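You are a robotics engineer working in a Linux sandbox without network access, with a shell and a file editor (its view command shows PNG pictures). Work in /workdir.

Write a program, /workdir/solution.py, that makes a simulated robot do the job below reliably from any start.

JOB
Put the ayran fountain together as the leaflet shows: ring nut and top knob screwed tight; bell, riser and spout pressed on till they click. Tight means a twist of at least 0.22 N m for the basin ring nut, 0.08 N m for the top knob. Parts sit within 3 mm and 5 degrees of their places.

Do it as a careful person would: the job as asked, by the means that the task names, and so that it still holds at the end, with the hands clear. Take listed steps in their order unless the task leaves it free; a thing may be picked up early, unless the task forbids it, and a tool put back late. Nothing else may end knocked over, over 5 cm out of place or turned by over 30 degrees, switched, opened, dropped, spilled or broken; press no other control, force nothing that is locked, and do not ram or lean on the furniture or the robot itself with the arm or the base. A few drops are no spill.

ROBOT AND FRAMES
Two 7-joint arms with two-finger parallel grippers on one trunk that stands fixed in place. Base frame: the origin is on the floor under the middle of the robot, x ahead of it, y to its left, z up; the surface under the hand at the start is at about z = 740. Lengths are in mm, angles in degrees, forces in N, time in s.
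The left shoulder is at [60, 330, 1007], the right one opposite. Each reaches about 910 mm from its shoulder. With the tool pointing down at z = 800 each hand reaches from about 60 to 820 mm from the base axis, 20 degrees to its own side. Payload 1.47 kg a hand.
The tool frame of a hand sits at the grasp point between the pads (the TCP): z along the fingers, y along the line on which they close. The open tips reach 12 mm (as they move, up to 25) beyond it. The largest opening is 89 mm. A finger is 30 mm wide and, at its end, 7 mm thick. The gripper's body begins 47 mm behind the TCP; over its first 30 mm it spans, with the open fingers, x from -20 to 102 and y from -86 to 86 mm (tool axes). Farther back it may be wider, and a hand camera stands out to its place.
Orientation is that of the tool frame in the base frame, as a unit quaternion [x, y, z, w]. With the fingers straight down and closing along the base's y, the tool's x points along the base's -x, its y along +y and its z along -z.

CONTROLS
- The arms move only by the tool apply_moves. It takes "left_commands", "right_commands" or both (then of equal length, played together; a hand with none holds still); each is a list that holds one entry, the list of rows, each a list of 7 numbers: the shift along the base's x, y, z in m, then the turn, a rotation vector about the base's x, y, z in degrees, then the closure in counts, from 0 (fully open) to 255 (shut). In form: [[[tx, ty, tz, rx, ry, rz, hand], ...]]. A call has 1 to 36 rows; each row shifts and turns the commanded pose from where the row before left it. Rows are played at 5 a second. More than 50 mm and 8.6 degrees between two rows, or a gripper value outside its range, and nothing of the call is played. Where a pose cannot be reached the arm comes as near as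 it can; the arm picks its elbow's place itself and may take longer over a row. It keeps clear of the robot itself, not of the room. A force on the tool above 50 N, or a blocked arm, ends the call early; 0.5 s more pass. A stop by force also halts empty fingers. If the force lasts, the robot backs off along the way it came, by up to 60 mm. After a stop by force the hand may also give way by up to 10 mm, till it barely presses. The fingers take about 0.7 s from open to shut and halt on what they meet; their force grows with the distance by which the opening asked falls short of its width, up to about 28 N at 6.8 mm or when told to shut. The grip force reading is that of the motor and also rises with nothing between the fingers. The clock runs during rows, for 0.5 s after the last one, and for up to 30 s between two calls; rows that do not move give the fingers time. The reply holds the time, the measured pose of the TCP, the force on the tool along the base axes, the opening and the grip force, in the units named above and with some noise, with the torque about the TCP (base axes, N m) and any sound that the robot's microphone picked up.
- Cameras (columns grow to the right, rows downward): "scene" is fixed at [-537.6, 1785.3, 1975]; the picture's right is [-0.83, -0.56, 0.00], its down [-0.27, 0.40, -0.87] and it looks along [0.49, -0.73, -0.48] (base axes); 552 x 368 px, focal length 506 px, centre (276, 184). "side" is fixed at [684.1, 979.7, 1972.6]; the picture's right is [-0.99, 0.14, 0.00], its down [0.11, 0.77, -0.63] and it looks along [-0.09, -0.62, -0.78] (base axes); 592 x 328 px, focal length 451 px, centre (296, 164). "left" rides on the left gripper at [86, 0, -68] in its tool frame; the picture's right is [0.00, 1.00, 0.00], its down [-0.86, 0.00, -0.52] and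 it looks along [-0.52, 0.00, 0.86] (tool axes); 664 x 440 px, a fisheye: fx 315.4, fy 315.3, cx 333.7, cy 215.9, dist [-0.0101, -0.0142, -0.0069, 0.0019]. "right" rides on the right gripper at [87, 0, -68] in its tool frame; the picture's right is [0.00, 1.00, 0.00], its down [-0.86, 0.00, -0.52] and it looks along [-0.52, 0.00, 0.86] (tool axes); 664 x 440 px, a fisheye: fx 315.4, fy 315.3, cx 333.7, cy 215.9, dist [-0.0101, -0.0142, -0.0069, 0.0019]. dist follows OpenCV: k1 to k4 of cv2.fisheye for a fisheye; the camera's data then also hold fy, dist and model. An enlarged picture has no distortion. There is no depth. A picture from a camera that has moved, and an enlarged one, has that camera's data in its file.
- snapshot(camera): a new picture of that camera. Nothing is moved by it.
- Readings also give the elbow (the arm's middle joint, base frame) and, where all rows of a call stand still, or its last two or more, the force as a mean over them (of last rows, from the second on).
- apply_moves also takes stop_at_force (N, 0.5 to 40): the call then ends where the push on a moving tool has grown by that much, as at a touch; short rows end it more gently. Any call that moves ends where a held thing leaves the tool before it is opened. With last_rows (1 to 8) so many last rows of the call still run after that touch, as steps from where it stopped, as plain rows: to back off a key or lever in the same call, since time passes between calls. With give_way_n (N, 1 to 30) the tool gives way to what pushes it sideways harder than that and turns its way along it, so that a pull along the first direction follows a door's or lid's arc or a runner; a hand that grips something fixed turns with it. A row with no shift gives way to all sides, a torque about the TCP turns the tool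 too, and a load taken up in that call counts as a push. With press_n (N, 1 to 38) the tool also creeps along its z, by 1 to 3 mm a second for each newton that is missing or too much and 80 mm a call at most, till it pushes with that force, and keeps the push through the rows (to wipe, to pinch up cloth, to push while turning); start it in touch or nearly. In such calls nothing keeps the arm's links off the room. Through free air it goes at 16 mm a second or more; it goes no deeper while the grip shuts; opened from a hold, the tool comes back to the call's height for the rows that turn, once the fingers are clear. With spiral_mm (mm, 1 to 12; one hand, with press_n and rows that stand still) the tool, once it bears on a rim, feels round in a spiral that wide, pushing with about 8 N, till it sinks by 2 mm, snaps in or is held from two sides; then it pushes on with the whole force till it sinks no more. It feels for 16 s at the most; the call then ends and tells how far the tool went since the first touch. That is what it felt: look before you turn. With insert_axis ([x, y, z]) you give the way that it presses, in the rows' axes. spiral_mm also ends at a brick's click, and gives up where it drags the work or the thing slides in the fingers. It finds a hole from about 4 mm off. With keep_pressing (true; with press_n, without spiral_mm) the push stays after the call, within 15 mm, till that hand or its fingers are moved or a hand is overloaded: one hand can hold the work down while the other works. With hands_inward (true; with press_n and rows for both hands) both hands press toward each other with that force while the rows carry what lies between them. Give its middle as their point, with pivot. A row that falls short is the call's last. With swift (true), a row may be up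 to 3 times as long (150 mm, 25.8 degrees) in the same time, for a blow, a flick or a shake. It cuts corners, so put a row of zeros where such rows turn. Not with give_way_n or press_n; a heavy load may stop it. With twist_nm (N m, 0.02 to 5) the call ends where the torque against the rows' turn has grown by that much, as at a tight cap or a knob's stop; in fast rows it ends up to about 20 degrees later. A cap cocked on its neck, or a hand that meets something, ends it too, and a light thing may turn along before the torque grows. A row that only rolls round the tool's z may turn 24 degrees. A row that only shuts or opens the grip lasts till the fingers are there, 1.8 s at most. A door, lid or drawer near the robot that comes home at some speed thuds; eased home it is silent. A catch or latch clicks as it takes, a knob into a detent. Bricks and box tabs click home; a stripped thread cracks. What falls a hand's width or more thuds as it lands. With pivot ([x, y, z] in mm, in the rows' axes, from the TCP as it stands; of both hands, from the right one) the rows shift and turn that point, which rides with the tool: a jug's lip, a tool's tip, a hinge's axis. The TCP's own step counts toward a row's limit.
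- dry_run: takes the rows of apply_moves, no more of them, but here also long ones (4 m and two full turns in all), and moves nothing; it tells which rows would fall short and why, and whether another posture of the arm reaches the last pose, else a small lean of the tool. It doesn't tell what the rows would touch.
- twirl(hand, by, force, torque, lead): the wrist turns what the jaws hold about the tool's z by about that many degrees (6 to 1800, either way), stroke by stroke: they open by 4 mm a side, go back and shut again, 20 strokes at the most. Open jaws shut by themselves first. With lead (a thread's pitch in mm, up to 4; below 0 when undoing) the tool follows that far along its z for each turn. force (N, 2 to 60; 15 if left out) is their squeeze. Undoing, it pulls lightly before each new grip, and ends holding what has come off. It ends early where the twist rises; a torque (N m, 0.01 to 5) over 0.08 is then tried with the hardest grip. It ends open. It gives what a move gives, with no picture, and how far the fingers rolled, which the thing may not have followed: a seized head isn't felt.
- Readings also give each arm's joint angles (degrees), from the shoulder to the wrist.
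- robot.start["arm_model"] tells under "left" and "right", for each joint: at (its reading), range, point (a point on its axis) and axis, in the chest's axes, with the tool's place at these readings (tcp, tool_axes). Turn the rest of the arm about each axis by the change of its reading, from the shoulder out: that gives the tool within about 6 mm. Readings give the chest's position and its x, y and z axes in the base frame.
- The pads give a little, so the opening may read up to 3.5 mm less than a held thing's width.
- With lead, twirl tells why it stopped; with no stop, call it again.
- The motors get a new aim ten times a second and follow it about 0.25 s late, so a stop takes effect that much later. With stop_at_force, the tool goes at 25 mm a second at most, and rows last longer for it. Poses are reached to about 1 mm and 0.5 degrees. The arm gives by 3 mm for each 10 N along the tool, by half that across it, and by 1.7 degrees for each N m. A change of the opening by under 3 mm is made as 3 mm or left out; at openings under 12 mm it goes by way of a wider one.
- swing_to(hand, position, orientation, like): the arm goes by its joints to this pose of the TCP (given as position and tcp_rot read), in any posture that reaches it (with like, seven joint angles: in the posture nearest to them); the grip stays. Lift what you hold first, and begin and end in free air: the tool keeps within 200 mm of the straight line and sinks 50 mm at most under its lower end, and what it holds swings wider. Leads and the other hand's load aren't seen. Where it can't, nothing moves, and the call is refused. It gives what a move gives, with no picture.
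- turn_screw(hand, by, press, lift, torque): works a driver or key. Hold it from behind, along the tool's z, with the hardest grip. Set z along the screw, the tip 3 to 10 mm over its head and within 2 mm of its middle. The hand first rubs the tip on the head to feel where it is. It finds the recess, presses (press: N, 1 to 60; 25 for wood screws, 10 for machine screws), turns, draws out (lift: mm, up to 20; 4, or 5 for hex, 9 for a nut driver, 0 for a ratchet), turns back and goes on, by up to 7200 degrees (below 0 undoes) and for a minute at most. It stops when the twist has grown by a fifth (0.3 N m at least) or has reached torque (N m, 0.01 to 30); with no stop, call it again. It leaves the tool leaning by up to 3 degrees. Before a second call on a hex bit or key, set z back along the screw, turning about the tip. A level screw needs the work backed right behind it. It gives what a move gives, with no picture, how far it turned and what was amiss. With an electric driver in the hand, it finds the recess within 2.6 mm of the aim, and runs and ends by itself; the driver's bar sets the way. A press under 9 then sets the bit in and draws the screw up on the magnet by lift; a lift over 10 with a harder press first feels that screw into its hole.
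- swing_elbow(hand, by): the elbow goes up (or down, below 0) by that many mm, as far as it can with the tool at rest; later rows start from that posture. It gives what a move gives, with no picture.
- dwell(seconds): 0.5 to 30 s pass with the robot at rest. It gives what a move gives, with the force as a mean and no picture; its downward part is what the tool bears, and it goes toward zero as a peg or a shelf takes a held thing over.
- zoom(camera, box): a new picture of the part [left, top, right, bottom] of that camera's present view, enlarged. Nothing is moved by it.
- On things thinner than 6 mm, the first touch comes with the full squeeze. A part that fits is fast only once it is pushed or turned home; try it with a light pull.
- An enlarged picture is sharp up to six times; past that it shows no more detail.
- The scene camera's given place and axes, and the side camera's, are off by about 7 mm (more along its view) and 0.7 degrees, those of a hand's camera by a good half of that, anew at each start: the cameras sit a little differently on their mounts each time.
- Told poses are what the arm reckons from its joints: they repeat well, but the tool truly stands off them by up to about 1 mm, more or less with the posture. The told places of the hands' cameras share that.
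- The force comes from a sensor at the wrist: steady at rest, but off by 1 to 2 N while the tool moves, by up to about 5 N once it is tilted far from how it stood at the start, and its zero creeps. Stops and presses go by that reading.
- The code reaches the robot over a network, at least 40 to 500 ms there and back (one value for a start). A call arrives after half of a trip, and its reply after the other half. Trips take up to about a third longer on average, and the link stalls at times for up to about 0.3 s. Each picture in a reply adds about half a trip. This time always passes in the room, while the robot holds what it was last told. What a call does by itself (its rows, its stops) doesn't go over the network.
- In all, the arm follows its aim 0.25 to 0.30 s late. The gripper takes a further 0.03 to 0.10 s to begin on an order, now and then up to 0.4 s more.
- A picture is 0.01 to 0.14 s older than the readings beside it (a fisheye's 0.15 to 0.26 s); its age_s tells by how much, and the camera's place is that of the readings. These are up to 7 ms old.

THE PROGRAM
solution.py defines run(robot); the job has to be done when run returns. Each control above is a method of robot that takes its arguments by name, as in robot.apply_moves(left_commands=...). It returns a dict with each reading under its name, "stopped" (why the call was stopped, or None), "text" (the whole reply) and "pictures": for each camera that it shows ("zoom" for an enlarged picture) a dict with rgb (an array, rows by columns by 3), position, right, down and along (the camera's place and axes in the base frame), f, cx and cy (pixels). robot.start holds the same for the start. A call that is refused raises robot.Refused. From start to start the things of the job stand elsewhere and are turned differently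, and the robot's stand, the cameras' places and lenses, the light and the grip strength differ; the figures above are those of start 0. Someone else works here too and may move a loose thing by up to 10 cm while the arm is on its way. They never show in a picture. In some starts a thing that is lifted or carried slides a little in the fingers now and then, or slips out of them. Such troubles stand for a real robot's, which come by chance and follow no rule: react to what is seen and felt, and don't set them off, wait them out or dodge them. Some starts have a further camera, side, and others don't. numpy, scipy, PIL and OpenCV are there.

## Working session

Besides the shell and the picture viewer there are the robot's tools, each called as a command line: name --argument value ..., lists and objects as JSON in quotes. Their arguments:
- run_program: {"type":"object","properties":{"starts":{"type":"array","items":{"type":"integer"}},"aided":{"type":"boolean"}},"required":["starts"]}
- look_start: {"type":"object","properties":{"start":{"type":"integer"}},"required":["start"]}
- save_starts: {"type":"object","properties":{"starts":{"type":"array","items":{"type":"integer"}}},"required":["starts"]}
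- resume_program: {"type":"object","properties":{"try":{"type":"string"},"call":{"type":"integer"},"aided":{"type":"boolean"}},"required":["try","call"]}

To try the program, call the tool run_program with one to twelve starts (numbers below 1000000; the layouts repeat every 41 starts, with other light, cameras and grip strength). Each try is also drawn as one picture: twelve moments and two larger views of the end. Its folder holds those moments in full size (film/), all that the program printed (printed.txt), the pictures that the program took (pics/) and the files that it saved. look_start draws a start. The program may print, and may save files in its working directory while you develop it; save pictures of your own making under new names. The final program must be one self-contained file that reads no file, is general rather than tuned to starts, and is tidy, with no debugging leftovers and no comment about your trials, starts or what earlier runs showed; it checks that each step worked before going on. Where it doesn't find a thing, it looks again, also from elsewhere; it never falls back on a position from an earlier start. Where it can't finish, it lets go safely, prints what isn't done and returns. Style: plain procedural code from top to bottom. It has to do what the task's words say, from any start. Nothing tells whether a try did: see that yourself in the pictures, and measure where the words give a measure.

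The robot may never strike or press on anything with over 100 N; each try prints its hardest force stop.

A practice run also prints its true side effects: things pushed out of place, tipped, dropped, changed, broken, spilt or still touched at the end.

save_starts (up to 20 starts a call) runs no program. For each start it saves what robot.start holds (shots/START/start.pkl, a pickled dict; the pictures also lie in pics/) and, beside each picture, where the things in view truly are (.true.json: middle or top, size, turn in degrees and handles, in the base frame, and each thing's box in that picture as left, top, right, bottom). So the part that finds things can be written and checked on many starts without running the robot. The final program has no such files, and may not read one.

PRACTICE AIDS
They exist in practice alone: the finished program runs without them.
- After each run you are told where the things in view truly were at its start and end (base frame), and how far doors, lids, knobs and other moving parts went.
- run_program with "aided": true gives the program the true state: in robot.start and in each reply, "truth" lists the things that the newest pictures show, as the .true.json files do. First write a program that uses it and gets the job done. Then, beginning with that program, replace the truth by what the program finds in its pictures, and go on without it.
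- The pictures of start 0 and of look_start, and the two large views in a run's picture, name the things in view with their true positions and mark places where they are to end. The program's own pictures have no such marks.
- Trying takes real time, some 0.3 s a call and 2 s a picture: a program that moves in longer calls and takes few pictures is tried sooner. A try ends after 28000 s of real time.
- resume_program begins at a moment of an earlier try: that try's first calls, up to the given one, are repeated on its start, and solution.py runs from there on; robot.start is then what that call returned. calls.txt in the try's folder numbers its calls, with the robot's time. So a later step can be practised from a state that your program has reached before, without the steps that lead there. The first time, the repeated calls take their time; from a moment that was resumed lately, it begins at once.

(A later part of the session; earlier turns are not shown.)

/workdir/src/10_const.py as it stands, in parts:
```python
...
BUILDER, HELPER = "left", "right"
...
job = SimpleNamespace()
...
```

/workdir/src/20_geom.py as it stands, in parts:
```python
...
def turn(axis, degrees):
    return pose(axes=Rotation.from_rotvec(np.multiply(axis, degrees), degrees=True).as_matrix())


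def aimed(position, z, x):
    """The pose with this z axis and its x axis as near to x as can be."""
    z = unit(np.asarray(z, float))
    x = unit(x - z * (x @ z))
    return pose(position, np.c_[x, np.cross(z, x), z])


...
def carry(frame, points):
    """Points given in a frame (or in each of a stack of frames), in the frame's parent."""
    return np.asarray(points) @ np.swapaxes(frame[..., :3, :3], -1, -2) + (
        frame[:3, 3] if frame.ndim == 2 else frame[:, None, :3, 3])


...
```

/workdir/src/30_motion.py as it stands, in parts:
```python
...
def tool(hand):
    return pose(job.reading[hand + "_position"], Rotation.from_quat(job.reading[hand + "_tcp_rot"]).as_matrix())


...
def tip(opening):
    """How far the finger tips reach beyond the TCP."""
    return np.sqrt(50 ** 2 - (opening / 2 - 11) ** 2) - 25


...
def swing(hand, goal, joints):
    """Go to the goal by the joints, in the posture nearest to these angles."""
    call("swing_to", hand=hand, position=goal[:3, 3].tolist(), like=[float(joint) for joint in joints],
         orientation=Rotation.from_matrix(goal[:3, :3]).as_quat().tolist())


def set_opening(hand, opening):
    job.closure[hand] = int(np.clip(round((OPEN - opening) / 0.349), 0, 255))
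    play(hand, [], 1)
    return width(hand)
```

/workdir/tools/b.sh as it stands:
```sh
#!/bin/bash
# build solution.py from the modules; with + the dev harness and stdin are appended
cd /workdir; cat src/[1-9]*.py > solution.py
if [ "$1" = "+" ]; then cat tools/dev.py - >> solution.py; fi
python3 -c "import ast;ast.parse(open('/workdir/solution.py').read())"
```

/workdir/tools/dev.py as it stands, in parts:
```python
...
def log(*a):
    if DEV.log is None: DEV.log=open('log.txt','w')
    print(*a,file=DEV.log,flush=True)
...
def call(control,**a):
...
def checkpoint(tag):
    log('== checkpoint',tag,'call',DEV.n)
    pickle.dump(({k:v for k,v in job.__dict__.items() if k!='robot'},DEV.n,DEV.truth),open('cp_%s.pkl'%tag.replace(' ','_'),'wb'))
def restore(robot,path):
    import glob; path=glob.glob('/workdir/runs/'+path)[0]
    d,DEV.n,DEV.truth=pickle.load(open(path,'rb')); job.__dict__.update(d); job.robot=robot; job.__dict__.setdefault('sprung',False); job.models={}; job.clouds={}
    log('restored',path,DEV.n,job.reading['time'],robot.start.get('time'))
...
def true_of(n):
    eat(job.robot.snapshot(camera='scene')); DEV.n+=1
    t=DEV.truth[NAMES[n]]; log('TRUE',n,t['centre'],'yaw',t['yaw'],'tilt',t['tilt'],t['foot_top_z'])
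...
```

```bash
cd /workdir; cat src/75_survey.py src/80_build.py; cat tools/dev.py
```

```text
# ------------------------------------------------------------ finding things
def coloured(view, colour):
    """The pixels that may belong to a thing of this colour; grey things only show by their edges."""
    balanced = view["smooth"] / np.median(view["smooth"], axis=(0, 1))
    hue, saturation, value = cv2.split(cv2.cvtColor(balanced.astype(np.float32), cv2.COLOR_RGB2HSV))
    if colour in HUES:
        return (np.abs((hue - HUES[colour] + 180) % 360 - 180) < 8 + 15 * (colour == "green")) & (saturation > 0.2)
    pale = cv2.dilate(saturation, np.ones((7, 7))) < 0.25
    return pale & (value < 0.5 if colour == "black" else np.abs(edge_field(view, 1)) > 0.6)


def likely_spots(view, name, level, known):
    """Spots at this level where the picture shows most of the thing's colour, the known things aside."""
    mask = coloured(view, THINGS[name]["colour"]).astype(np.uint8)
    for thing, frame in known.items():
        hull = cv2.convexHull(np.clip(project(view, carry(frame, cloud(thing))), -9e3, 9e3).astype(np.int32))
        cv2.fillConvexPoly(mask, hull, 0)
        cv2.polylines(mask, [hull], True, 0, 7)
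    spots = np.stack(np.meshgrid(np.arange(220, 980, 2.0), np.arange(-720, 720, 2.0), level), -1)[:, :, 0]
    middles = spots + Z * min(height(name) / 2, 20)
    pixels = project(view, middles).astype(np.float32)
    found = cv2.remap(mask, pixels[..., 0], pixels[..., 1], cv2.INTER_NEAREST) > 0
    found[found] = ~hidden(view, middles[found])
    share = cv2.GaussianBlur(found.astype(np.float32), (0, 0), min(size(name), 60) / 4)
    peaks = (share > 0.06) & (share == cv2.dilate(share, np.ones((21, 21))))
    return spots[peaks][np.argsort(-share[peaks])][:6]


def scan(view, name, spot, reach, cell):
    """The best fit of the thing near the spot, whichever way it may rest; what is hidden counts against it."""
    thing, step = THINGS[name], 180 * cell / max(size(name), 25)
    yaws = np.arange(0, 360 / thing["fold"], step) if "fold" in thing else [0]
    yaws = np.arange(-24, 24, step) if name == "leaflet" else yaws
    guesses = [resting(name, spot, yaw, False) for yaw in yaws]
    if "lying" in thing:
        guesses += [resting(name, spot, yaw, True) for yaw in np.arange(0, 360, step)]
    return locate(dict(view, hands=[]), model_of(name), guesses, np.eye(3), reach, (3, 3, 0.3, 0, 0, 6), cell)


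def find(hand, wide, name, level, known):
    """Look for the thing in a wide picture, then in an enlarged one; returns (score, pose)."""
    if name == "leaflet":
        fits = [scan(wide, name, np.array([850, y, level]), 120, 4) for y in range(-300, 301, 150)]
    else:
        fits = [scan(wide, name, spot, 10 + 0.4 * size(name), 2) for spot in likely_spots(wide, name, level, known)]
    score, frame = best_of(fits)
    if score < 0.15:
        return 0.0, None
    points = carry(frame, cloud(name))
    close = picture_of(hand, points[points[:, 2] < level + 130], 15)
    return scan(close, name, np.r_[middle(name, frame)[:2], level], 10, 1.5 if name == "leaflet" else 1)


def move_camera(hand, position, outward):
    """Bring the hand's camera here, looking down and by this slope toward the hand's own side."""
    park(other(hand))
    camera = aimed(position, (0, outward * SIDE[hand], -1), -SIDE[hand] * X)
    travel(hand, raised(hand, camera @ inverse(job.camera[hand]), 0))


def move_fountain(position):
    shift = np.r_[position[:2] - job.at["base"][:2, 3], 0]
    for name in list(filter(is_on, job.at)):
        job.at[name] = shifted(job.at[name], shift)


def survey():
    """Find the fountain and all that lies about, from more places if something is missing."""
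    anchor = "basin" if "basin" in job.built else "base"
    fountain = {name: frame for name, frame in job.at.items() if is_on(name)} or {"base": pose(TABLE * Z)}
    found = {name: (0.0, None) for name in SEARCH_ORDER if name == anchor or name not in fountain}
    for count, (hand, x, y) in enumerate(LOOKOUTS):
        if min(score for score, _ in found.values()) > (SURE if count < 4 else FAIR):
            break
        move_camera(hand, (x, y, 1160), 0.27)
        corners = [(x + dx, y + SIDE[hand] * dy, TABLE) for dx, dy in ((-350, 0), (380, 0), (0, -270), (0, 330))]
        wide = picture_of(hand, corners, 0)
        for name in found:
            known = {thing: frame for thing, (score, frame) in found.items() if score > SURE}
            if name not in known:
                level = TABLE + THINGS[name]["seat"] if name == anchor else TABLE
                found[name] = best_of([found[name], find(hand, wide, name, level, known)])
    if found[anchor][0] <= FAIR:
        raise Trouble("the %s is nowhere to be seen" % anchor)
    job.at = {name: frame for name, (score, frame) in found.items() if score > FAIR} | fountain
    move_fountain(found[anchor][1][:3, 3])
    if job.zone is None:
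        places = np.array([frame[:2, 3] for frame in job.at.values()])
        job.zone = np.array([places.min(0) - 40, places.max(0) + 40])


# ------------------------------------------------------------------ building
def look_at_host(name):
    """Measure the part that takes the held one, and with it where the fountain stands."""
    host = THINGS[name]["host"]
    near_top = np.linalg.norm(cloud(host) - Z * height(host), axis=1) < (200 if name in ("gasket", "basin") else 50)
    view = picture_of(BUILDER, carry(job.at[host], cloud(host)[near_top]), 10,
                      [(name, load_pose(BUILDER))] + all_but(host))
    score, found = locate(view, model_of(host), [job.at[host]], np.eye(3), 7, (2, 2, 0.5, 0, 0, 2), 0.7)
    if score < FAIR:
        raise Trouble("the %s is not where it was" % host)
    move_fountain(found[:3, 3])


def look_at_shaft():
    """Measure how the square shaft is turned, and with it the base."""
    base = job.at["base"]
    park(HELPER)
    travel(BUILDER, rolled(BUILDER, base[:3, 3] + 150 * Z, -Z, 0))
    view = picture_of(BUILDER, carry(base, [82 * Z, 96 * Z]), 12)
    guesses = [base @ turn(Z, yaw) for yaw in range(-45, 45, 5)]
    score, found = locate(view, dict(model_of("shaft"), profile=[]), guesses, np.eye(3), 3, (1, 1, 0.3, 0, 0, 3), 0.3)
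    if score < FAIR:
        raise Trouble("the shaft cannot be made out")
    job.at["base"] = pose(base[:3, 3], found[:3, :3])


def seating_turn(name):
    """The turn about the fountain's axis at which the arm can best set the part in its place."""
    hold, points = job.held[BUILDER].hold, surroundings(job.at, job.built)
    options = []
    for yaw in range(0, 360, 90 if name == "impeller" else 15):
        low = seat(name, job.at["base"]) @ turn(Z, yaw) @ inverse(hold)
        high = shifted(low, Z * (THINGS[name]["entry"] + 30))
        cost = (25 * max(strain(BUILDER, low), strain(BUILDER, high)) ** 2 + 0.03 * abs(roll_of(BUILDER, low))
                + 3 * max(0, 20 - room(BUILDER, low, width(BUILDER), points)))
        options.append((-cost, turn(Z, yaw)))
    return best_of(options)[1]


def line_up(name):
    """Bring the held part over its place till it nearly meets the fountain; returns that place."""
    spin, entry = seating_turn(name), THINGS[name]["entry"]
    aside = {"basin": 140, "dish": 50}.get(name, 25)
    hover = shifted(seat(name, job.at["base"]) @ spin, Z * (entry + 38)) @ inverse(job.held[BUILDER].hold)
    travel(BUILDER, raised(BUILDER, shifted(hover, -aside * hover[:3, 0]), 0))
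    if not look_in_hand(BUILDER):
        raise Trouble("the %s does not sit in the fingers as it should" % name)
    look_at_host(name)
    place = seat(name, job.at["base"]) @ spin
    goal = place @ inverse(job.held[BUILDER].hold)
    line(BUILDER, shifted(goal, Z * (entry + 25)), step=12)
    line(BUILDER, shifted(goal, Z * (entry + 4)), step=5, rest=2, stop_at_force=5)
    settle(BUILDER, shifted(goal, Z * (entry + 4)))
    check_load(BUILDER)
    return place


def above(place):
    """How far the held part is above its place."""
    return load_pose(BUILDER)[2, 3] - place[2, 3]


def lower(name, place):
    """Lower the held part till it bears on something; tells whether it went on as far as it should."""
    depth = above(place) + 2
    count = int(depth / 3) + 1
    play(BUILDER, [[0, 0, -depth / count / 1000, 0, 0, 0]] * count, 2, stop_at_force=9 if name == "basin" else 6)
    return above(place) < THINGS[name].get("thread", (2,))[0] + 2


def press(force, **options):
    """Press straight down and tell what was heard; the commanded pose is then brought back to the tool."""
    text = play(BUILDER, [], 8, press_n=force, insert_axis=[0, 0, -1], **options)["text"]
    swing(BUILDER, tool(BUILDER), job.reading[BUILDER + "_joint angles"])
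    return text


def set_on(name):
    """Set the held part on the fountain, feeling for the way in where it catches; returns its place."""
    for feeling in [dict(give_way_n=1.5), dict(spiral_mm=3)] * 2:
        place = line_up(name)
        if lower(name, place):
            return place
        press(8, **feeling)
        if lower(name, place):
            return place
        lift(BUILDER, THINGS[name]["entry"] + 20 - above(place))
    raise Trouble("the %s does not go on" % name)


def press_home():
    """Press harder and harder till the part clicks; if it stays silent, try it with a light pull."""
    if any("snap" in press(force, give_way_n=1.5) for force in (20, 26, 33)):
        return True
    pressed = tool(BUILDER)
    line(BUILDER, shifted(pressed, 6 * Z), step=1.5, stop_at_force=6)
    fast = apart(tool(BUILDER), pressed) < 2.5
    line(BUILDER, pressed, step=1.5, stop_at_force=6)
    return fast


def screw_nut(place):
    """Screw the ring nut tight; fingers in which it has slid first take a new grip round the thread."""
    thickness, low, _ = THINGS["ring nut"]["grip"]
    length, twist = THINGS["ring nut"]["thread"]
    grip = aimed(carry(place, Z * (length + low + 2.2 + tip(thickness))), -Z, tool(BUILDER)[:3, 0])
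    if apart(tool(BUILDER), grip) > 1.5 or angle(tool(BUILDER)[:3, 2], -Z) > 1.5:
        set_opening(BUILDER, thickness + 8)
        line(BUILDER, grip, step=3, rest=2)
        settle(BUILDER, grip)
    for _ in range(6):
        if "torque asked for" in call("twirl", hand=BUILDER, by=1800, force=20, torque=twist, lead=1)["text"]:
            return True
    return False


def roll_wrist(position, roll):
    """Turn the builder's last joint alone; rows would stir the whole arm, and a jolt springs the bell off."""
    joints = job.reading[BUILDER + "_joint angles"]
    swing(BUILDER, aimed(position, -Z, (tool(BUILDER) @ turn(Z, joints[6] - roll))[:3, 0]), [*joints[:6], roll])


def grip_knob(position):
    """Take a new grip on the knob, with the wrist turned all the way back."""
    set_opening(BUILDER, THINGS["knob"]["grip"][0] + 11)
    roll_wrist(position, 150)
    job.idle_twist = call("dwell", seconds=0.5)[BUILDER + "_ft_torque"][2]
    set_opening(BUILDER, 0)


def spout_heading():
    """Measure which way the spout's arms point."""
    frame = job.at["spout"]
    view = picture_of(BUILDER, [middle("spout", frame)], 55, [("knob", seat("knob", job.at["base"]))])
    guesses = [frame @ turn(Z, yaw) for yaw in range(0, 180, 6)]
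    score, found = locate(view, dict(model_of("spout"), spins=[0]), guesses, np.eye(3), 2, (1, 1, 1, 0, 0, 4), 0.7)
    if score < FAIR:
        raise Trouble("the spout cannot be made out")
    job.at["spout"] = pose(frame[:3, 3], found[:3, :3])
    return heading(found[:3, 1])


def barrier():
    """A bearing from the fountain, and the helper's pose whose shut fingertips stop the spout's arm there."""
    points, options = surroundings(job.at, ["spout"]), []
    for bearing, roll in product(range(-200, -59, 10), (0, -30, 30)):
        frame = pose(job.at["spout"][:3, 3]) @ turn(Z, bearing)
        goal = backed(rolled(HELPER, carry(frame, (31, -15, 12)), frame[:3, :3] @ unit(-X - 0.36 * Z), roll), tip(0))
        cost = (25 * max(strain(HELPER, goal), strain(HELPER, backed(goal, 80))) ** 2 + 0.02 * abs(roll)
                + 0.01 * abs(bearing + 100) + 2 * max(0, 20 - room(HELPER, goal, 0, points, 80)))
        options.append((-cost, bearing, goal))
    return best_of(options)[1:]


def turn_spout_near(position, bearing):
    """Turn the spout along with the knob till an arm is a little short of the bearing; the pads slip a lot at this."""
    for _ in range(10):
        grip_knob(position)
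        ahead = (spout_heading() - bearing - 32) % 180
        if ahead < 30:
            return True
        roll_wrist(position, max(-150, 150 - 3 * (ahead - 12)))
    return False


def tighten_knob(position):
    """Give the knob its last turn while the helper keeps the spout from turning along; tells whether it is tight."""
    bearing, stop = barrier()
    if not turn_spout_near(position, bearing):
        return False
    set_opening(HELPER, 0)
    travel(HELPER, backed(stop, 80))
    line(HELPER, backed(stop, 25), rest=2)
    line(HELPER, stop, step=4, rest=2, stop_at_force=3)
    twist, wanted = 0, THINGS["knob"]["thread"][1]
    for roll in np.arange(147, 60, -1.5):
        roll_wrist(position, roll)
        twist = max(twist, job.reading[BUILDER + "_ft_torque"][2] - job.idle_twist)
        if twist > wanted:
            break
    set_opening(BUILDER, THINGS["knob"]["grip"][0] + 11)
    line(HELPER, backed(stop, 80), step=8)
    park(HELPER)
    return twist > 0.85 * wanted


def screw_knob(place):
    """Run the knob down its thread stroke by stroke, then tighten it."""
    position = carry(place, Z * (6.5 + tip(THINGS["knob"]["grip"][0])))
    for strokes in (8, 2):
        for _ in range(strokes):
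            grip_knob(position)
            roll_wrist(position - 0.8 * Z, -150)
        if tighten_knob(position):
            return True
    return False


def snap_back():
    """Lift the column, which has sprung loose with a pop, and press it home anew."""
    set_opening(BUILDER, 0)
    lift(BUILDER, 8)
    line(BUILDER, shifted(tool(BUILDER), -9 * Z), step=2, rest=2, stop_at_force=6)
    job.sprung = not press_home()
    return not job.sprung


def fasten(name, place):
    """Screw or press the part home if it needs that; tells whether it is fast."""
    if name == "ring nut":
        return screw_nut(place)
    if name == "knob" or "clicks" in THINGS[name]:
        return (screw_knob(place) if name == "knob" else press_home()) and (not job.sprung or snap_back())
    return True


def check_seat(name, place):
    """Look at the part that was just let go; it has to sit level and all the way down."""
    view = picture_of(BUILDER, carry(place, cloud(name)), 10, all_but(name))
    guesses = [shifted(place, z * Z) for z in np.arange(-1, THINGS[name]["entry"] + 5)]
    score, found = locate(view, model_of(name), guesses, np.eye(3), 0, (0.3, 0.3, 2, 1.5, 1.5, 3), 0.25)
    if score < FAIR:
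        del job.at[name]
        raise Trouble("the %s is not on the fountain" % name)
    if apart(found, place) > 2.8 or angle(found[:3, 2], Z) > 4.5:
        job.at[name] = pose(found[:3, 3], place[:3, :3])
        raise Trouble("the %s does not sit in its place" % name)


def mount(name):
    if name not in job.at:
        raise Trouble("the %s is nowhere to be seen" % name)
    if name == "impeller" and not is_on(name):
        look_at_shaft()
    if is_on(name) and "thread" in THINGS[name]:
        pick(BUILDER, name, False)
        place = seat(name, job.at["base"])
    else:
        fetch(name)
        place = set_on(name)
    try:
        fast = fasten(name, place)
    finally:
        let_go(BUILDER, place)
    check_seat(name, place)
    if not fast:
        raise Trouble("the %s is not fast" % name)
    job.built.append(name)


def lay_out():
    """Bring the base and the parts to where the builder can work with them."""
    job.site = choose_site()
    for name in ORDER:
        if name in job.at and name not in job.built:
            make_handy(name)
    if apart(job.site, job.at["base"]) > 1:
        slide_base()


def free_hands():
    """Put down whatever is held and take both hands, open, out of the way."""
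    for hand in (BUILDER, HELPER):
        if hand in job.held:
            set_down(hand)
        park(hand)
        set_opening(hand, OPEN)


def build():
    free_hands()
    survey()
    lay_out()
    for name in ORDER[len(job.built) - 1:]:
        mount(name)


def persist(work, tries):
    """Do the work, beginning anew from how things then stand whenever a step goes wrong."""
    for _ in range(tries):
        try:
            return work()
        except (Trouble, job.robot.Refused) as trouble:
            print("Starting over:", trouble)


def run(robot):
    begin(robot)
    for hand in (BUILDER, HELPER):
        calibrate(hand)
    persist(build, 10)
    persist(free_hands, 4)
    missing = [name for name in ORDER if name not in job.built]
    print("Not mounted: " + ", ".join(missing) if missing else "The fountain is put together.")


# ---- dev harness
import pickle, os, sys, time
NAMES={"base":"fountain base","gasket":"basin gasket","basin":"copper basin","ring nut":"basin ring nut","impeller":"pump impeller","bell":"pump bell","riser":"riser tube","dish":"foam dish","spout":"twin spout","knob":"top knob","stand":"tube stand","leaflet":"leaflet"}
DEV=SimpleNamespace(n=0,truth={},pic=0,log=None,verbose=True,keep=False)
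def log(*a):
    if DEV.log is None: DEV.log=open('log.txt','w')
    print(*a,file=DEV.log,flush=True)
def eat(r):
    tr=r.get('truth')
    if isinstance(tr,dict): tr=tr.get('things',tr)
    for t in tr or []: DEV.truth[t['name']]=t
_call=call
def call(control,**a):
    r=_call(control,**a); DEV.n+=1; eat(r)
    if control not in('zoom','snapshot'):
        h=a.get('hand') or ('left' if 'left_commands' in a else 'right')
        opts={k:v for k,v in a.items() if not k.endswith('commands') and k not in('hand','orientation','like','insert_axis')}
        if 'position' in opts: opts={'to':[round(x,1) for x in opts['position']]}
        extra=[l for l in r['text'].split('\n') if not l.startswith(('left_','right_','chest','time','left joints allow','right joints allow')) and l.strip()]
        if h+'_position' in r:
            log(DEV.n,'t%.0f'%r['time'],control[:5],h[0],opts or '',len(a[h+'_commands'][0]) if control=='apply_moves' else '',r[h+'_position'],'F',r[h+'_wrist_force'],'T',r[h+'_ft_torque'],'w',r[h+'_gripper_width'],'g',r[h+'_finger_force'],'J',[round(x) for x in r[h+'_joint angles']],'E',[round(x) for x in r[h+'_elbow']],'|',' / '.join(extra).replace('the force on the tool changed by as much as was asked','TOUCH').replace("; the commanded pose now lies on the row's line, as far along as the tool got",'').replace('; the commanded pose is now the measured one',''))
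        else: log(DEV.n,control,r['text'])
    return r
def overlay(view,model,frame,tag):
    im=view['rgb'].copy()
    try:
        p,_=outline(view,model,frame)
        for u,v in project(view,p): cv2.circle(im,(int(u*16),int(v*16)),20,(0,255,255),-1,cv2.LINE_AA,4)
    except Exception as e: log('overlay',e)
    cv2.putText(im,tag,(5,650),0,.7,(255,0,255),2)
    cv2.imwrite('o_%03d_%d.jpg'%(DEV.n,DEV.pic),im[...,::-1]); DEV.pic+=1
_locate=locate
def locate(view,model,guesses,*a,**k):
    s,f=_locate(view,model,guesses,*a,**k)
    name=[n for n,m in job.models.items() if m['solid'] is model['solid']]; who=sys._getframe(1).f_code.co_name
    if DEV.verbose and f is not None and (who!='scan' or sys._getframe(2).f_code.co_name=='find' and a[-1]<2):
        g=guesses[0] if who=='look_in_hand' else guesses[len(guesses)//2]
        ax=tool(sys._getframe(1).f_locals['hand'])[:3,:3] if who=='look_in_hand' else np.eye(3)
        log(DEV.n,'FIT',who,name,'%.2f'%s,'at',f[:3,3].round(1),'moved',((f[:3,3]-g[:3,3])@ax).round(1),(turn_between(g,f)@ax).round(1))
        pickle.dump(dict(view={k:v for k,v in view.items() if k not in('smooth','fields','rgb')},png=cv2.imencode('.png',view['rgb'])[1],name=name,who=who,found=f,guess=g,score=s),open('v_%03d_%d.pkl'%(DEV.n,DEV.pic),'wb')) if DEV.keep else 0
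        overlay(view,model,f,'%d %s %s %.2f'%(DEV.n,who,name,s))
    return s,f
def checkpoint(tag):
    log('== checkpoint',tag,'call',DEV.n)
    pickle.dump(({k:v for k,v in job.__dict__.items() if k!='robot'},DEV.n,DEV.truth),open('cp_%s.pkl'%tag.replace(' ','_'),'wb'))
def restore(robot,path):
    import glob; path=glob.glob('/workdir/runs/'+path)[0]
    d,DEV.n,DEV.truth=pickle.load(open(path,'rb')); job.__dict__.update(d); job.robot=robot; job.__dict__.setdefault('sprung',False); job.models={}; job.clouds={}
    log('restored',path,DEV.n,job.reading['time'],robot.start.get('time'))
def seed_truth(robot,riser_heading):
    eat(robot.start)
    for n,tn in NAMES.items():
        if tn not in DEV.truth: continue
        t=DEV.truth[tn]; c=np.array(t['centre'],float)
        if n=='leaflet':
            F=pose([*c[:2],TABLE])@turn(Z,t['yaw']+90); job.at[n]=F@pose(-94*X); continue
        yaw={'spout':t['yaw']-90,'riser':riser_heading}.get(n,t['yaw'])
        job.at[n]=resting(n,np.r_[c[:2],TABLE],yaw,t['tilt']>45)
def true_of(n):
    eat(job.robot.snapshot(camera='scene')); DEV.n+=1
    t=DEV.truth[NAMES[n]]; log('TRUE',n,t['centre'],'yaw',t['yaw'],'tilt',t['tilt'],t['foot_top_z'])
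def compare():
    for n,F in job.at.items():
        t=DEV.truth.get(NAMES[n])
        if t and n!='leaflet':
            log('CMP',n,'err',(middle(n,F)-t['centre']).round(1),'lies' if lies(F) else '','yaw %.0f'%heading(F[:3,2] if lies(F) else F[:3,0]),'true',t['yaw'])
        else: log('CMP',n,F[:3,3].round(0),'yaw %.1f'%heading(F[:3,0]), t and (t['centre'],t['yaw']))
def _wrap(fname):
    f=globals()[fname]
    def g(*a,**k):
        log('>>',fname,*[x for x in a if isinstance(x,(str,bool))],'call',DEV.n)
        if fname in('mount','survey','lay_out'): checkpoint(fname+'_'+''.join(x for x in a if isinstance(x,str))+'_%d'%DEV.n)
        try: r=f(*a,**k)
        except Exception as e:
            if not getattr(e,'seen',0): e.seen=1; log('!!',fname,type(e).__name__,e)
            raise
        if fname=='survey': compare()
        if fname=='lay_out': log('SITE',job.site[:3,3].round(0),'yaw %.0f'%heading(job.at['base'][:3,0]))
        if fname=='look_at_shaft': log('SHAFT yaw %.1f'%heading(job.at['base'][:3,0]))
        if fname=='lower': log('ABOVE %.1f'%above(a[1]))
        return r
    globals()[fname]=g
for _n in 'survey lay_out mount relocate slide_base hand_over set_down pick free_hands look_at_shaft lower set_on check_seat tighten_knob snap_back'.split(): _wrap(_n)
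DEV.keep=True
```

```bash
cd /workdir; cat > tools/lg.sh <<'E'
#!/bin/bash
# lg.sh dir fromcall tocall [width]: compact log
d=$(ls -d /workdir/runs/*$1* | tail -1)
awk -v n=${2:-0} -v m=${3:-99999} '($1+0>=n){on=1} ($1+0>m){exit} on' $d/log.txt | grep -v '^CMP\|^== ' | sed -e "s/'stop_at_force'/saf/; s/, /,/g; s/  */ /g; s/ E \[[^]]*\]//; s/ apply / /; s/'//g; s/ | *$//" | if [ -z "$J" ]; then sed 's/ J \[[^]]*\]//'; else cat; fi | cut -c1-${4:-250}
E
ls runs | tail -12; tools/lg.sh 037_start65 414 445 230
```

```text
031_start0
032_start0
033_start0
034_start0
035_start0
036_start0
037_start42
037_start46
037_start49
037_start65
037_start71
037_start74
414 FIT look_closely [knob] 0.86 at [516.1 -40.9 739.6] moved [ 0.7 0.2 -0.4] [ 0. -0. 0.]
415 t925 l 1 [515.8,-41.0,827.1] F [-0.2,0.1,-0.1] T [-0.04,-0.06,0.01] w 42.7 g 0.0
416 t926 l 4 [515.5,-41.4,794.7] F [0.0,0.4,-0.1] T [-0.09,-0.04,0.01] w 42.7 g 0.0
417 t928 l {saf: 6} 7 [516.2,-41.0,767.8] F [-0.1,0.0,0.0] T [-0.02,-0.04,0.02] w 42.7 g 0.0
418 t930 l 1 [516.1,-40.8,766.9] F [-0.1,0.1,0.4] T [-0.03,-0.03,0.01] w 22.1 g 28.1
419 t931 l 3 [516.2,-40.9,767.0] F [-0.2,0.2,0.2] T [-0.04,-0.05,0.01] w 22.1 g 28.4
420 t933 l 6 [516.1,-40.6,812.6] F [-0.2,0.3,-0.7] T [-0.05,-0.06,0.0] w 22.1 g 27.7
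>> set_on knob call 420
421 t938 l 19 [387.4,241.7,1026.4] F [0.2,-0.1,-0.7] T [0.01,0.01,0.0] w 22.1 g 27.8
422 FIT look_in_hand [knob] 0.75 at [387.5 241.9 999.3] moved [ 0. -0.1 0.1] [ 0.2 0.3 -0. ]
422 FIT look_in_hand [knob] 0.75 at [387.5 241.9 999.3] moved [ 0. -0.1 0.1] [ 0.2 0.3 -0. ]
423 FIT look_at_host [spout] 0.76 at [410.5 235. 925.5] moved [-0.3 0.2 -0.5] [ 0. -0. 6.]
424 t940 l 4 [410.1,235.0,1014.5] F [-0.2,0.1,-1.0] T [-0.02,-0.05,0.0] w 22.1 g 27.8
425 t942 l {saf: 5} 7 [410.8,234.8,992.9] F [-0.2,0.1,-0.3] T [-0.04,-0.04,-0.01] w 22.1 g 27.7
>> lower knob call 425
426 t944 l {saf: 6} 8 [410.9,234.7,984.0] F [-0.2,-0.1,-1.7] T [-0.02,-0.07,0.01] w 22.1 g 27.8 | heard: pop / stopped in row 6 (left hand): TOUCH
ABOVE 4.9
427 t945 l 1 [410.6,234.8,985.1] F [0.1,0.0,-0.2] T [-0.01,0.0,0.01] w 33.6 g 0.1 | heard: snap
428 t948 swing l {to: [410.5,235.0,983.5]} [410.7,234.8,983.6] F [0.1,0.2,-0.2] T [-0.03,-0.01,0.01] w 33.6 g 0.1
429 t950 dwell r {seconds: 0.5} [299.9,-390.0,1080.0] F [0.7,0.4,-0.1] T [-0.05,0.1,-0.02] w 33.6 g 0.1
430 t951 l 1 [410.7,234.8,983.6] F [-0.3,-0.1,-0.1] T [-0.02,-0.01,0.01] w 22.3 g 28.0
431 t957 swing l {to: [410.5,235.0,982.7]} [410.4,234.8,983.2] F [-0.1,0.1,-0.5] T [-0.04,-0.04,0.02] w 22.3 g 28.1
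432 t958 l 1 [410.4,234.8,983.2] F [-0.1,0.2,-0.6] T [-0.04,-0.04,0.01] w 33.6 g 0.0
433 t965 swing l {to: [410.5,235.0,983.5]} [410.1,235.5,983.6] F [-0.3,0.5,-0.5] T [-0.09,-0.08,0.01] w 33.6 g 0.0
434 t966 dwell r {seconds: 0.5} [299.9,-390.0,1080.0] F [0.6,0.3,-0.2] T [-0.03,0.1,-0.01] w 33.6 g 0.0
435 t967 l 1 [410.0,235.4,983.5] F [-0.5,0.1,-0.1] T [-0.07,-0.03,0.01] w 22.3 g 27.7
436 t974 swing l {to: [410.5,235.0,982.7]} [410.1,235.1,982.4] F [-0.6,0.5,-0.2] T [0.0,-0.06,0.03] w 22.3 g 28.0 | heard: pop
437 t975 l 1 [410.1,235.2,982.5] F [-0.2,0.4,-0.2] T [-0.07,-0.05,0.01] w 33.6 g 0.2
438 t981 swing l {to: [410.5,235.0,983.5]} [410.7,235.0,983.5] F [-0.2,0.1,-0.6] T [-0.04,-0.05,0.01] w 33.6 g 0.1
439 t982 dwell r {seconds: 0.5} [299.9,-390.0,1080.0] F [0.6,0.1,-0.2] T [0.0,0.09,-0.01] w 33.6 g 0.0
440 t984 l 1 [410.6,235.0,983.5] F [-0.5,0.3,-0.3] T [-0.07,-0.08,0.01] w 22.3 g 28.1
441 t990 swing l {to: [410.5,235.0,982.7]} [410.3,235.2,982.7] F [-0.2,0.5,-0.4] T [-0.06,-0.05,0.01] w 22.3 g 28.1
442 t991 l 1 [410.3,235.2,982.7] F [-0.2,0.5,-0.4] T [-0.09,-0.06,0.0] w 33.6 g 0.0
443 t998 swing l {to: [410.5,235.0,983.5]} [410.6,235.2,983.4] F [-0.2,0.2,-0.3] T [-0.05,-0.04,0.0] w 33.6 g 0.0
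444 t999 dwell r {seconds: 0.5} [299.8,-390.0,1080.0] F [0.3,-0.2,-0.6] T [0.04,0.05,-0.02] w 33.6 g 0.0
445 t1000 l 1 [410.5,235.2,983.4] F [-0.3,0.0,-0.1] T [-0.05,-0.02,0.01] w 22.3 g 28.1
```

```bash
cd /workdir; cp -r src /tmp/src_bak4; ls runs/029_start0 | head -20; tools/b.sh + <<'E'
def lat(tag):
    r=call("dwell",seconds=0.8); log('LAT',tag,r['left_position'],r['left_wrist_force'],r['left_ft_torque'],r['left_joint angles']); return np.array(r['left_wrist_force'])
def run(robot):
    restore(robot,'029_start0/cp_on_*.pkl')
    place=job.place
    call("dwell",seconds=0.5)
    position = carry(place, Z * (6.5 + tip(22.8)))
    set_opening(BUILDER,33.8)
    swing(BUILDER,aimed(position,-Z,tool(BUILDER)[:3,0]),job.reading['left_joint angles'])
    like=list(job.reading['left_joint angles']); ref=tool(BUILDER)
    def roll(p,r):
        swing(BUILDER, aimed(p, -Z, (ref @ turn(Z, like[6] - r))[:3, 0]), [*like[:6], r])
    log('POS',position)
    for d in [(0,0,0),(0.8,0,0),(0,0.8,0)]:
        for r in (150,60):
            roll(position+d,r); a=lat('open'); set_opening(BUILDER,0); b=lat('shut'); log('DF',d,r,(b-a).round(2),'y',tool(BUILDER)[:3,1].round(2)); set_opening(BUILDER,33.8)
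    for s in range(8):
        roll(position,150); a=lat('open'); set_opening(BUILDER,0); lat('shut')
        for r in ((90,30,-30,-90,-150) if s in(1,) else (-150,)):
            roll(position,r); log('DF',s,r,(lat('r')-a).round(2))
        set_opening(BUILDER,33.8)
    true_of('knob'); true_of('bell')
    checkpoint('strokes')
E
```

```text
calls.txt
cp_near_376.pkl
cp_on_375.pkl
film
film.png
log.txt
o_334_0.jpg
o_342_1.jpg
o_342_2.jpg
o_345_3.jpg
o_356_4.jpg
o_356_5.jpg
o_363_6.jpg
o_371_7.jpg
o_371_8.jpg
o_372_9.jpg
pics
printed.txt
solution.py
v_334_0.pkl
```

resume_program --try "029_start0" --call 375 --aided true

```text
start 0: the program ran to its end; ended at 1211 s after 99 calls; force stops 0; side effects: none; picture: runs/038_start0/film.png
truly, at the start (base frame, mm): fountain base middle [687.0, 117.0, 788.0], turned 91.0 degrees; basin gasket middle [430.0, -79.0, 744.0], turned -171.0 degrees; copper basin middle [588.0, 370.0, 770.0], turned -16.0 degrees; pump impeller middle [331.0, 254.0, 749.0], turned -152.0 degrees; foam dish middle [613.0, -281.0, 756.0], turned 1.0 degrees; basin ring nut middle [446.0, 58.0, 748.0], turned 100.0 degrees; pump bell middle [564.0, -170.0, 770.0], turned -60.0 degrees; riser tube middle [579.0, -55.0, 753.0], turned 21.0 degrees; twin spout middle [830.0, -232.0, 754.0], turned 92.0 degrees; top knob middle [538.0, -386.0, 751.0], turned 99.0 degrees; tube stand middle [655.0, -125.0, 751.0], turned -90.0 degrees
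truly, at the end (base frame, mm): fountain base middle [654.0, 129.0, 788.0], turned 86.0 degrees; copper basin middle [654.0, 128.0, 829.0], turned -52.0 degrees; foam dish middle [654.0, 128.0, 900.0], turned 59.0 degrees; pump bell middle [654.0, 129.0, 833.0], turned -96.0 degrees; twin spout middle [654.0, 129.0, 944.0], turned 49.0 degrees; top knob middle [654.0, 129.0, 966.0], turned -147.0 degrees; leaflet middle [954.0, 60.0, 873.0], turned -93.0 degrees; tube stand middle [655.0, -125.0, 751.0], turned -90.0 degrees
```

```bash
cd /workdir; grep -E "^(LAT|DF|POS|TRUE)|heard" runs/038_start0/log.txt | sed 's/, /,/g' | cut -c1-170
```

```text
POS [654.4604171  128.89851487 983.49839997]
LAT open [654.5,128.5,983.5] [-0.7,-0.2,-0.5] [0.05,-0.13,0.0] [29.0,32.9,-15.5,70.1,8.6,78.1,149.6]
LAT shut [654.5,128.5,983.5] [-0.9,-0.3,-0.4] [0.04,-0.13,0.0] [29.0,32.9,-15.5,70.1,8.6,78.1,149.6]
DF (0,0,0) 150 [-0.2 -0.1  0.1] y [0.7  0.71 0.  ]
LAT open [654.3,128.7,983.8] [-0.6,-0.5,-0.3] [0.09,-0.11,0.0] [28.3,32.9,-14.5,69.8,8.0,78.4,60.3]
LAT shut [654.3,128.6,983.9] [-0.1,-0.5,-0.2] [0.06,-0.1,0.0] [28.3,32.9,-14.5,69.8,8.0,78.4,60.3]
DF (0,0,0) 60 [0.5 0.  0.1] y [ 0.72 -0.7  -0.  ]
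LAT open [655.6,129.0,983.8] [-0.4,0.1,0.0] [0.01,-0.1,0.01] [28.7,33.1,-15.2,69.7,8.5,78.2,149.9]
LAT shut [655.2,128.5,983.9] [-2.1,-1.7,0.4] [-0.04,-0.04,0.01] [28.7,33.1,-15.2,69.7,8.6,78.3,149.9]
DF (0.8,0,0) 150 [-1.7 -1.8  0.4] y [ 0.7   0.72 -0.  ]
LAT open [655.3,128.9,983.4] [-0.5,0.1,-0.2] [-0.01,-0.11,0.01] [27.8,33.2,-13.9,69.4,7.7,78.5,60.5]
LAT shut [655.2,129.0,983.4] [-1.2,0.3,-0.2] [0.03,-0.14,0.0] [27.8,33.2,-13.9,69.4,7.7,78.5,60.5]
DF (0.8,0,0) 60 [-0.7  0.2  0. ] y [ 0.72 -0.7  -0.  ]
LAT open [654.6,129.6,983.6] [-0.6,0.0,-0.6] [0.02,-0.12,0.01] [29.4,32.8,-16.2,70.2,9.1,78.0,149.4]
LAT shut [654.3,129.3,983.7] [-1.9,-1.4,-0.1] [0.01,-0.09,0.01] [29.4,32.8,-16.2,70.2,9.1,78.1,149.4]
DF (0,0.8,0) 150 [-1.3 -1.4  0.5] y [ 0.7   0.71 -0.  ]
LAT open [654.9,129.7,983.5] [-0.5,0.2,-0.5] [-0.02,-0.11,0.01] [27.1,33.0,-12.9,69.5,7.2,78.5,60.6]
LAT shut [655.0,129.5,983.6] [0.3,-0.8,-0.4] [0.03,-0.12,0.0] [27.1,33.0,-12.9,69.5,7.2,78.5,60.6]
DF (0,0.8,0) 60 [ 0.8 -1.   0.1] y [ 0.72 -0.7  -0.  ]
LAT open [654.3,128.9,983.5] [-0.9,-0.4,-0.5] [0.07,-0.17,0.01] [29.9,33.0,-16.9,70.1,9.3,78.2,149.4]
LAT shut [654.3,128.8,983.6] [-0.8,-0.4,-0.3] [0.08,-0.14,0.01] [29.9,33.0,-16.9,70.1,9.3,78.2,149.4]
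LAT r [654.3,128.7,982.8] [-0.9,0.5,-3.0] [-0.06,-0.15,0.01] [25.8,32.6,-10.6,70.1,5.8,77.9,-148.5]
DF 0 -150 [ 0.   0.9 -2.5]
LAT open [653.9,128.9,983.5] [-0.6,-0.2,-0.3] [0.04,-0.11,0.01] [29.2,32.8,-15.8,70.3,8.6,78.0,149.5]
LAT shut [654.1,128.8,983.4] [-0.4,0.1,0.2] [0.01,-0.08,0.01] [29.3,32.8,-15.8,70.3,8.6,78.0,150.0]
LAT r [654.6,128.9,983.3] [-0.4,-0.2,-0.1] [0.03,-0.12,0.0] [27.2,32.6,-12.8,70.3,7.0,77.8,90.8]
DF 1 90 [0.2 0.  0.2]
LAT r [654.8,128.9,983.1] [-0.1,-0.5,-0.2] [0.07,-0.07,0.01] [26.7,32.6,-12.1,70.1,6.8,77.9,30.7]
DF 1 30 [ 0.5 -0.3  0.1]
LAT r [654.7,128.5,982.9] [-0.2,-0.1,-0.2] [0.01,-0.09,0.0] [27.6,32.8,-13.4,70.0,7.6,78.1,-29.6]
DF 1 -30 [0.4 0.1 0.1]
LAT r [654.4,128.5,982.7] [-0.5,-0.1,-0.4] [0.02,-0.12,0.0] [26.2,32.7,-11.2,70.0,6.2,78.0,-88.8]
DF 1 -90 [ 0.1  0.1 -0.1]
LAT r [654.3,128.7,982.5] [-1.1,-0.1,-3.2] [-0.06,-0.15,-0.01] [26.6,32.7,-11.9,70.0,6.6,78.0,-148.9]
DF 1 -150 [-0.5  0.1 -2.9]
LAT open [654.5,128.9,983.1] [-0.2,-0.1,-0.2] [0.04,-0.07,0.01] [30.3,33.1,-17.4,70.0,9.5,78.2,149.4]
LAT shut [654.4,128.8,983.1] [-0.9,-0.7,0.0] [0.07,-0.11,0.0] [30.3,33.1,-17.4,70.0,9.5,78.2,149.4]
LAT r [654.4,128.5,982.3] [-0.5,-0.1,-2.8] [0.02,-0.09,0.02] [27.0,32.8,-12.3,69.9,6.6,78.1,-148.9]
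DF 2 -150 [-0.3  0.  -2.6]
LAT open [654.3,129.0,983.5] [-0.4,-0.1,-0.6] [0.03,-0.11,0.01] [29.0,32.9,-15.5,70.0,8.5,78.2,150.0]
LAT shut [654.3,129.0,983.5] [-0.6,-0.3,-0.5] [0.03,-0.1,0.01] [29.0,32.9,-15.5,70.0,8.5,78.2,150.0]
LAT r [654.2,128.6,982.7] [-0.9,-0.2,-3.2] [0.02,-0.16,0.01] [25.2,32.6,-9.7,70.0,5.2,78.0,-148.4]
DF 3 -150 [-0.5 -0.1 -2.6]
LAT open [654.2,128.6,983.1] [-0.3,-0.3,-0.2] [0.06,-0.08,0.02] [30.5,33.1,-17.6,70.2,9.6,78.1,149.1]
LAT shut [654.2,128.6,983.2] [-0.7,-0.2,0.1] [0.04,-0.14,0.01] [30.5,33.1,-17.6,70.2,9.6,78.1,149.1]
LAT r [654.5,128.7,982.3] [-0.9,-0.1,-3.1] [0.0,-0.14,0.02] [26.1,32.6,-11.0,70.1,6.0,77.9,-148.7]
DF 4 -150 [-0.6  0.2 -2.9]
LAT open [654.1,128.7,983.0] [-0.5,-0.5,-0.2] [0.1,-0.12,0.01] [30.6,33.0,-17.7,70.3,9.7,78.0,149.2]
LAT shut [654.6,128.9,983.1] [-1.0,-0.4,-0.2] [0.05,-0.13,0.01] [30.5,33.1,-17.7,70.1,9.7,78.1,149.2]
LAT r [654.5,128.6,982.3] [-1.0,-0.1,-2.9] [0.01,-0.15,0.02] [25.9,32.7,-10.7,70.0,5.6,77.9,-148.6]
DF 5 -150 [-0.5  0.4 -2.7]
LAT open [654.4,129.5,982.9] [-0.5,-0.2,0.0] [0.05,-0.12,0.01] [30.5,33.0,-17.7,70.3,9.7,78.0,149.0]
LAT shut [654.1,129.1,983.0] [-1.0,-0.4,-0.3] [0.06,-0.14,0.01] [30.6,33.0,-17.7,70.4,9.7,78.0,149.0]
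LAT r [654.4,128.4,982.2] [-1.4,-0.6,-3.5] [-0.04,-0.2,0.0] [25.4,32.7,-10.1,69.9,5.7,78.1,-148.5]
DF 6 -150 [-0.9 -0.4 -3.5]
LAT open [654.2,129.2,983.0] [-0.9,-0.1,-0.6] [0.02,-0.17,0.02] [30.0,32.8,-16.9,70.5,9.2,77.8,149.4]
LAT shut [654.1,129.1,983.1] [-1.3,-0.1,-0.2] [-0.01,-0.19,0.01] [30.0,32.8,-16.9,70.6,9.2,77.8,149.4]
LAT r [654.4,128.7,982.7] [-0.9,0.0,0.0] [0.01,-0.16,0.06] [25.3,32.4,-9.9,70.3,5.4,77.6,-148.3]
DF 7 -150 [0.  0.1 0.6]
TRUE knob [654.0,129.0,966.0] yaw -147.0 tilt 0 [952.0,980.0]
TRUE bell [654.0,129.0,833.0] yaw -96.0 tilt 0 [802.0,863.0]
```

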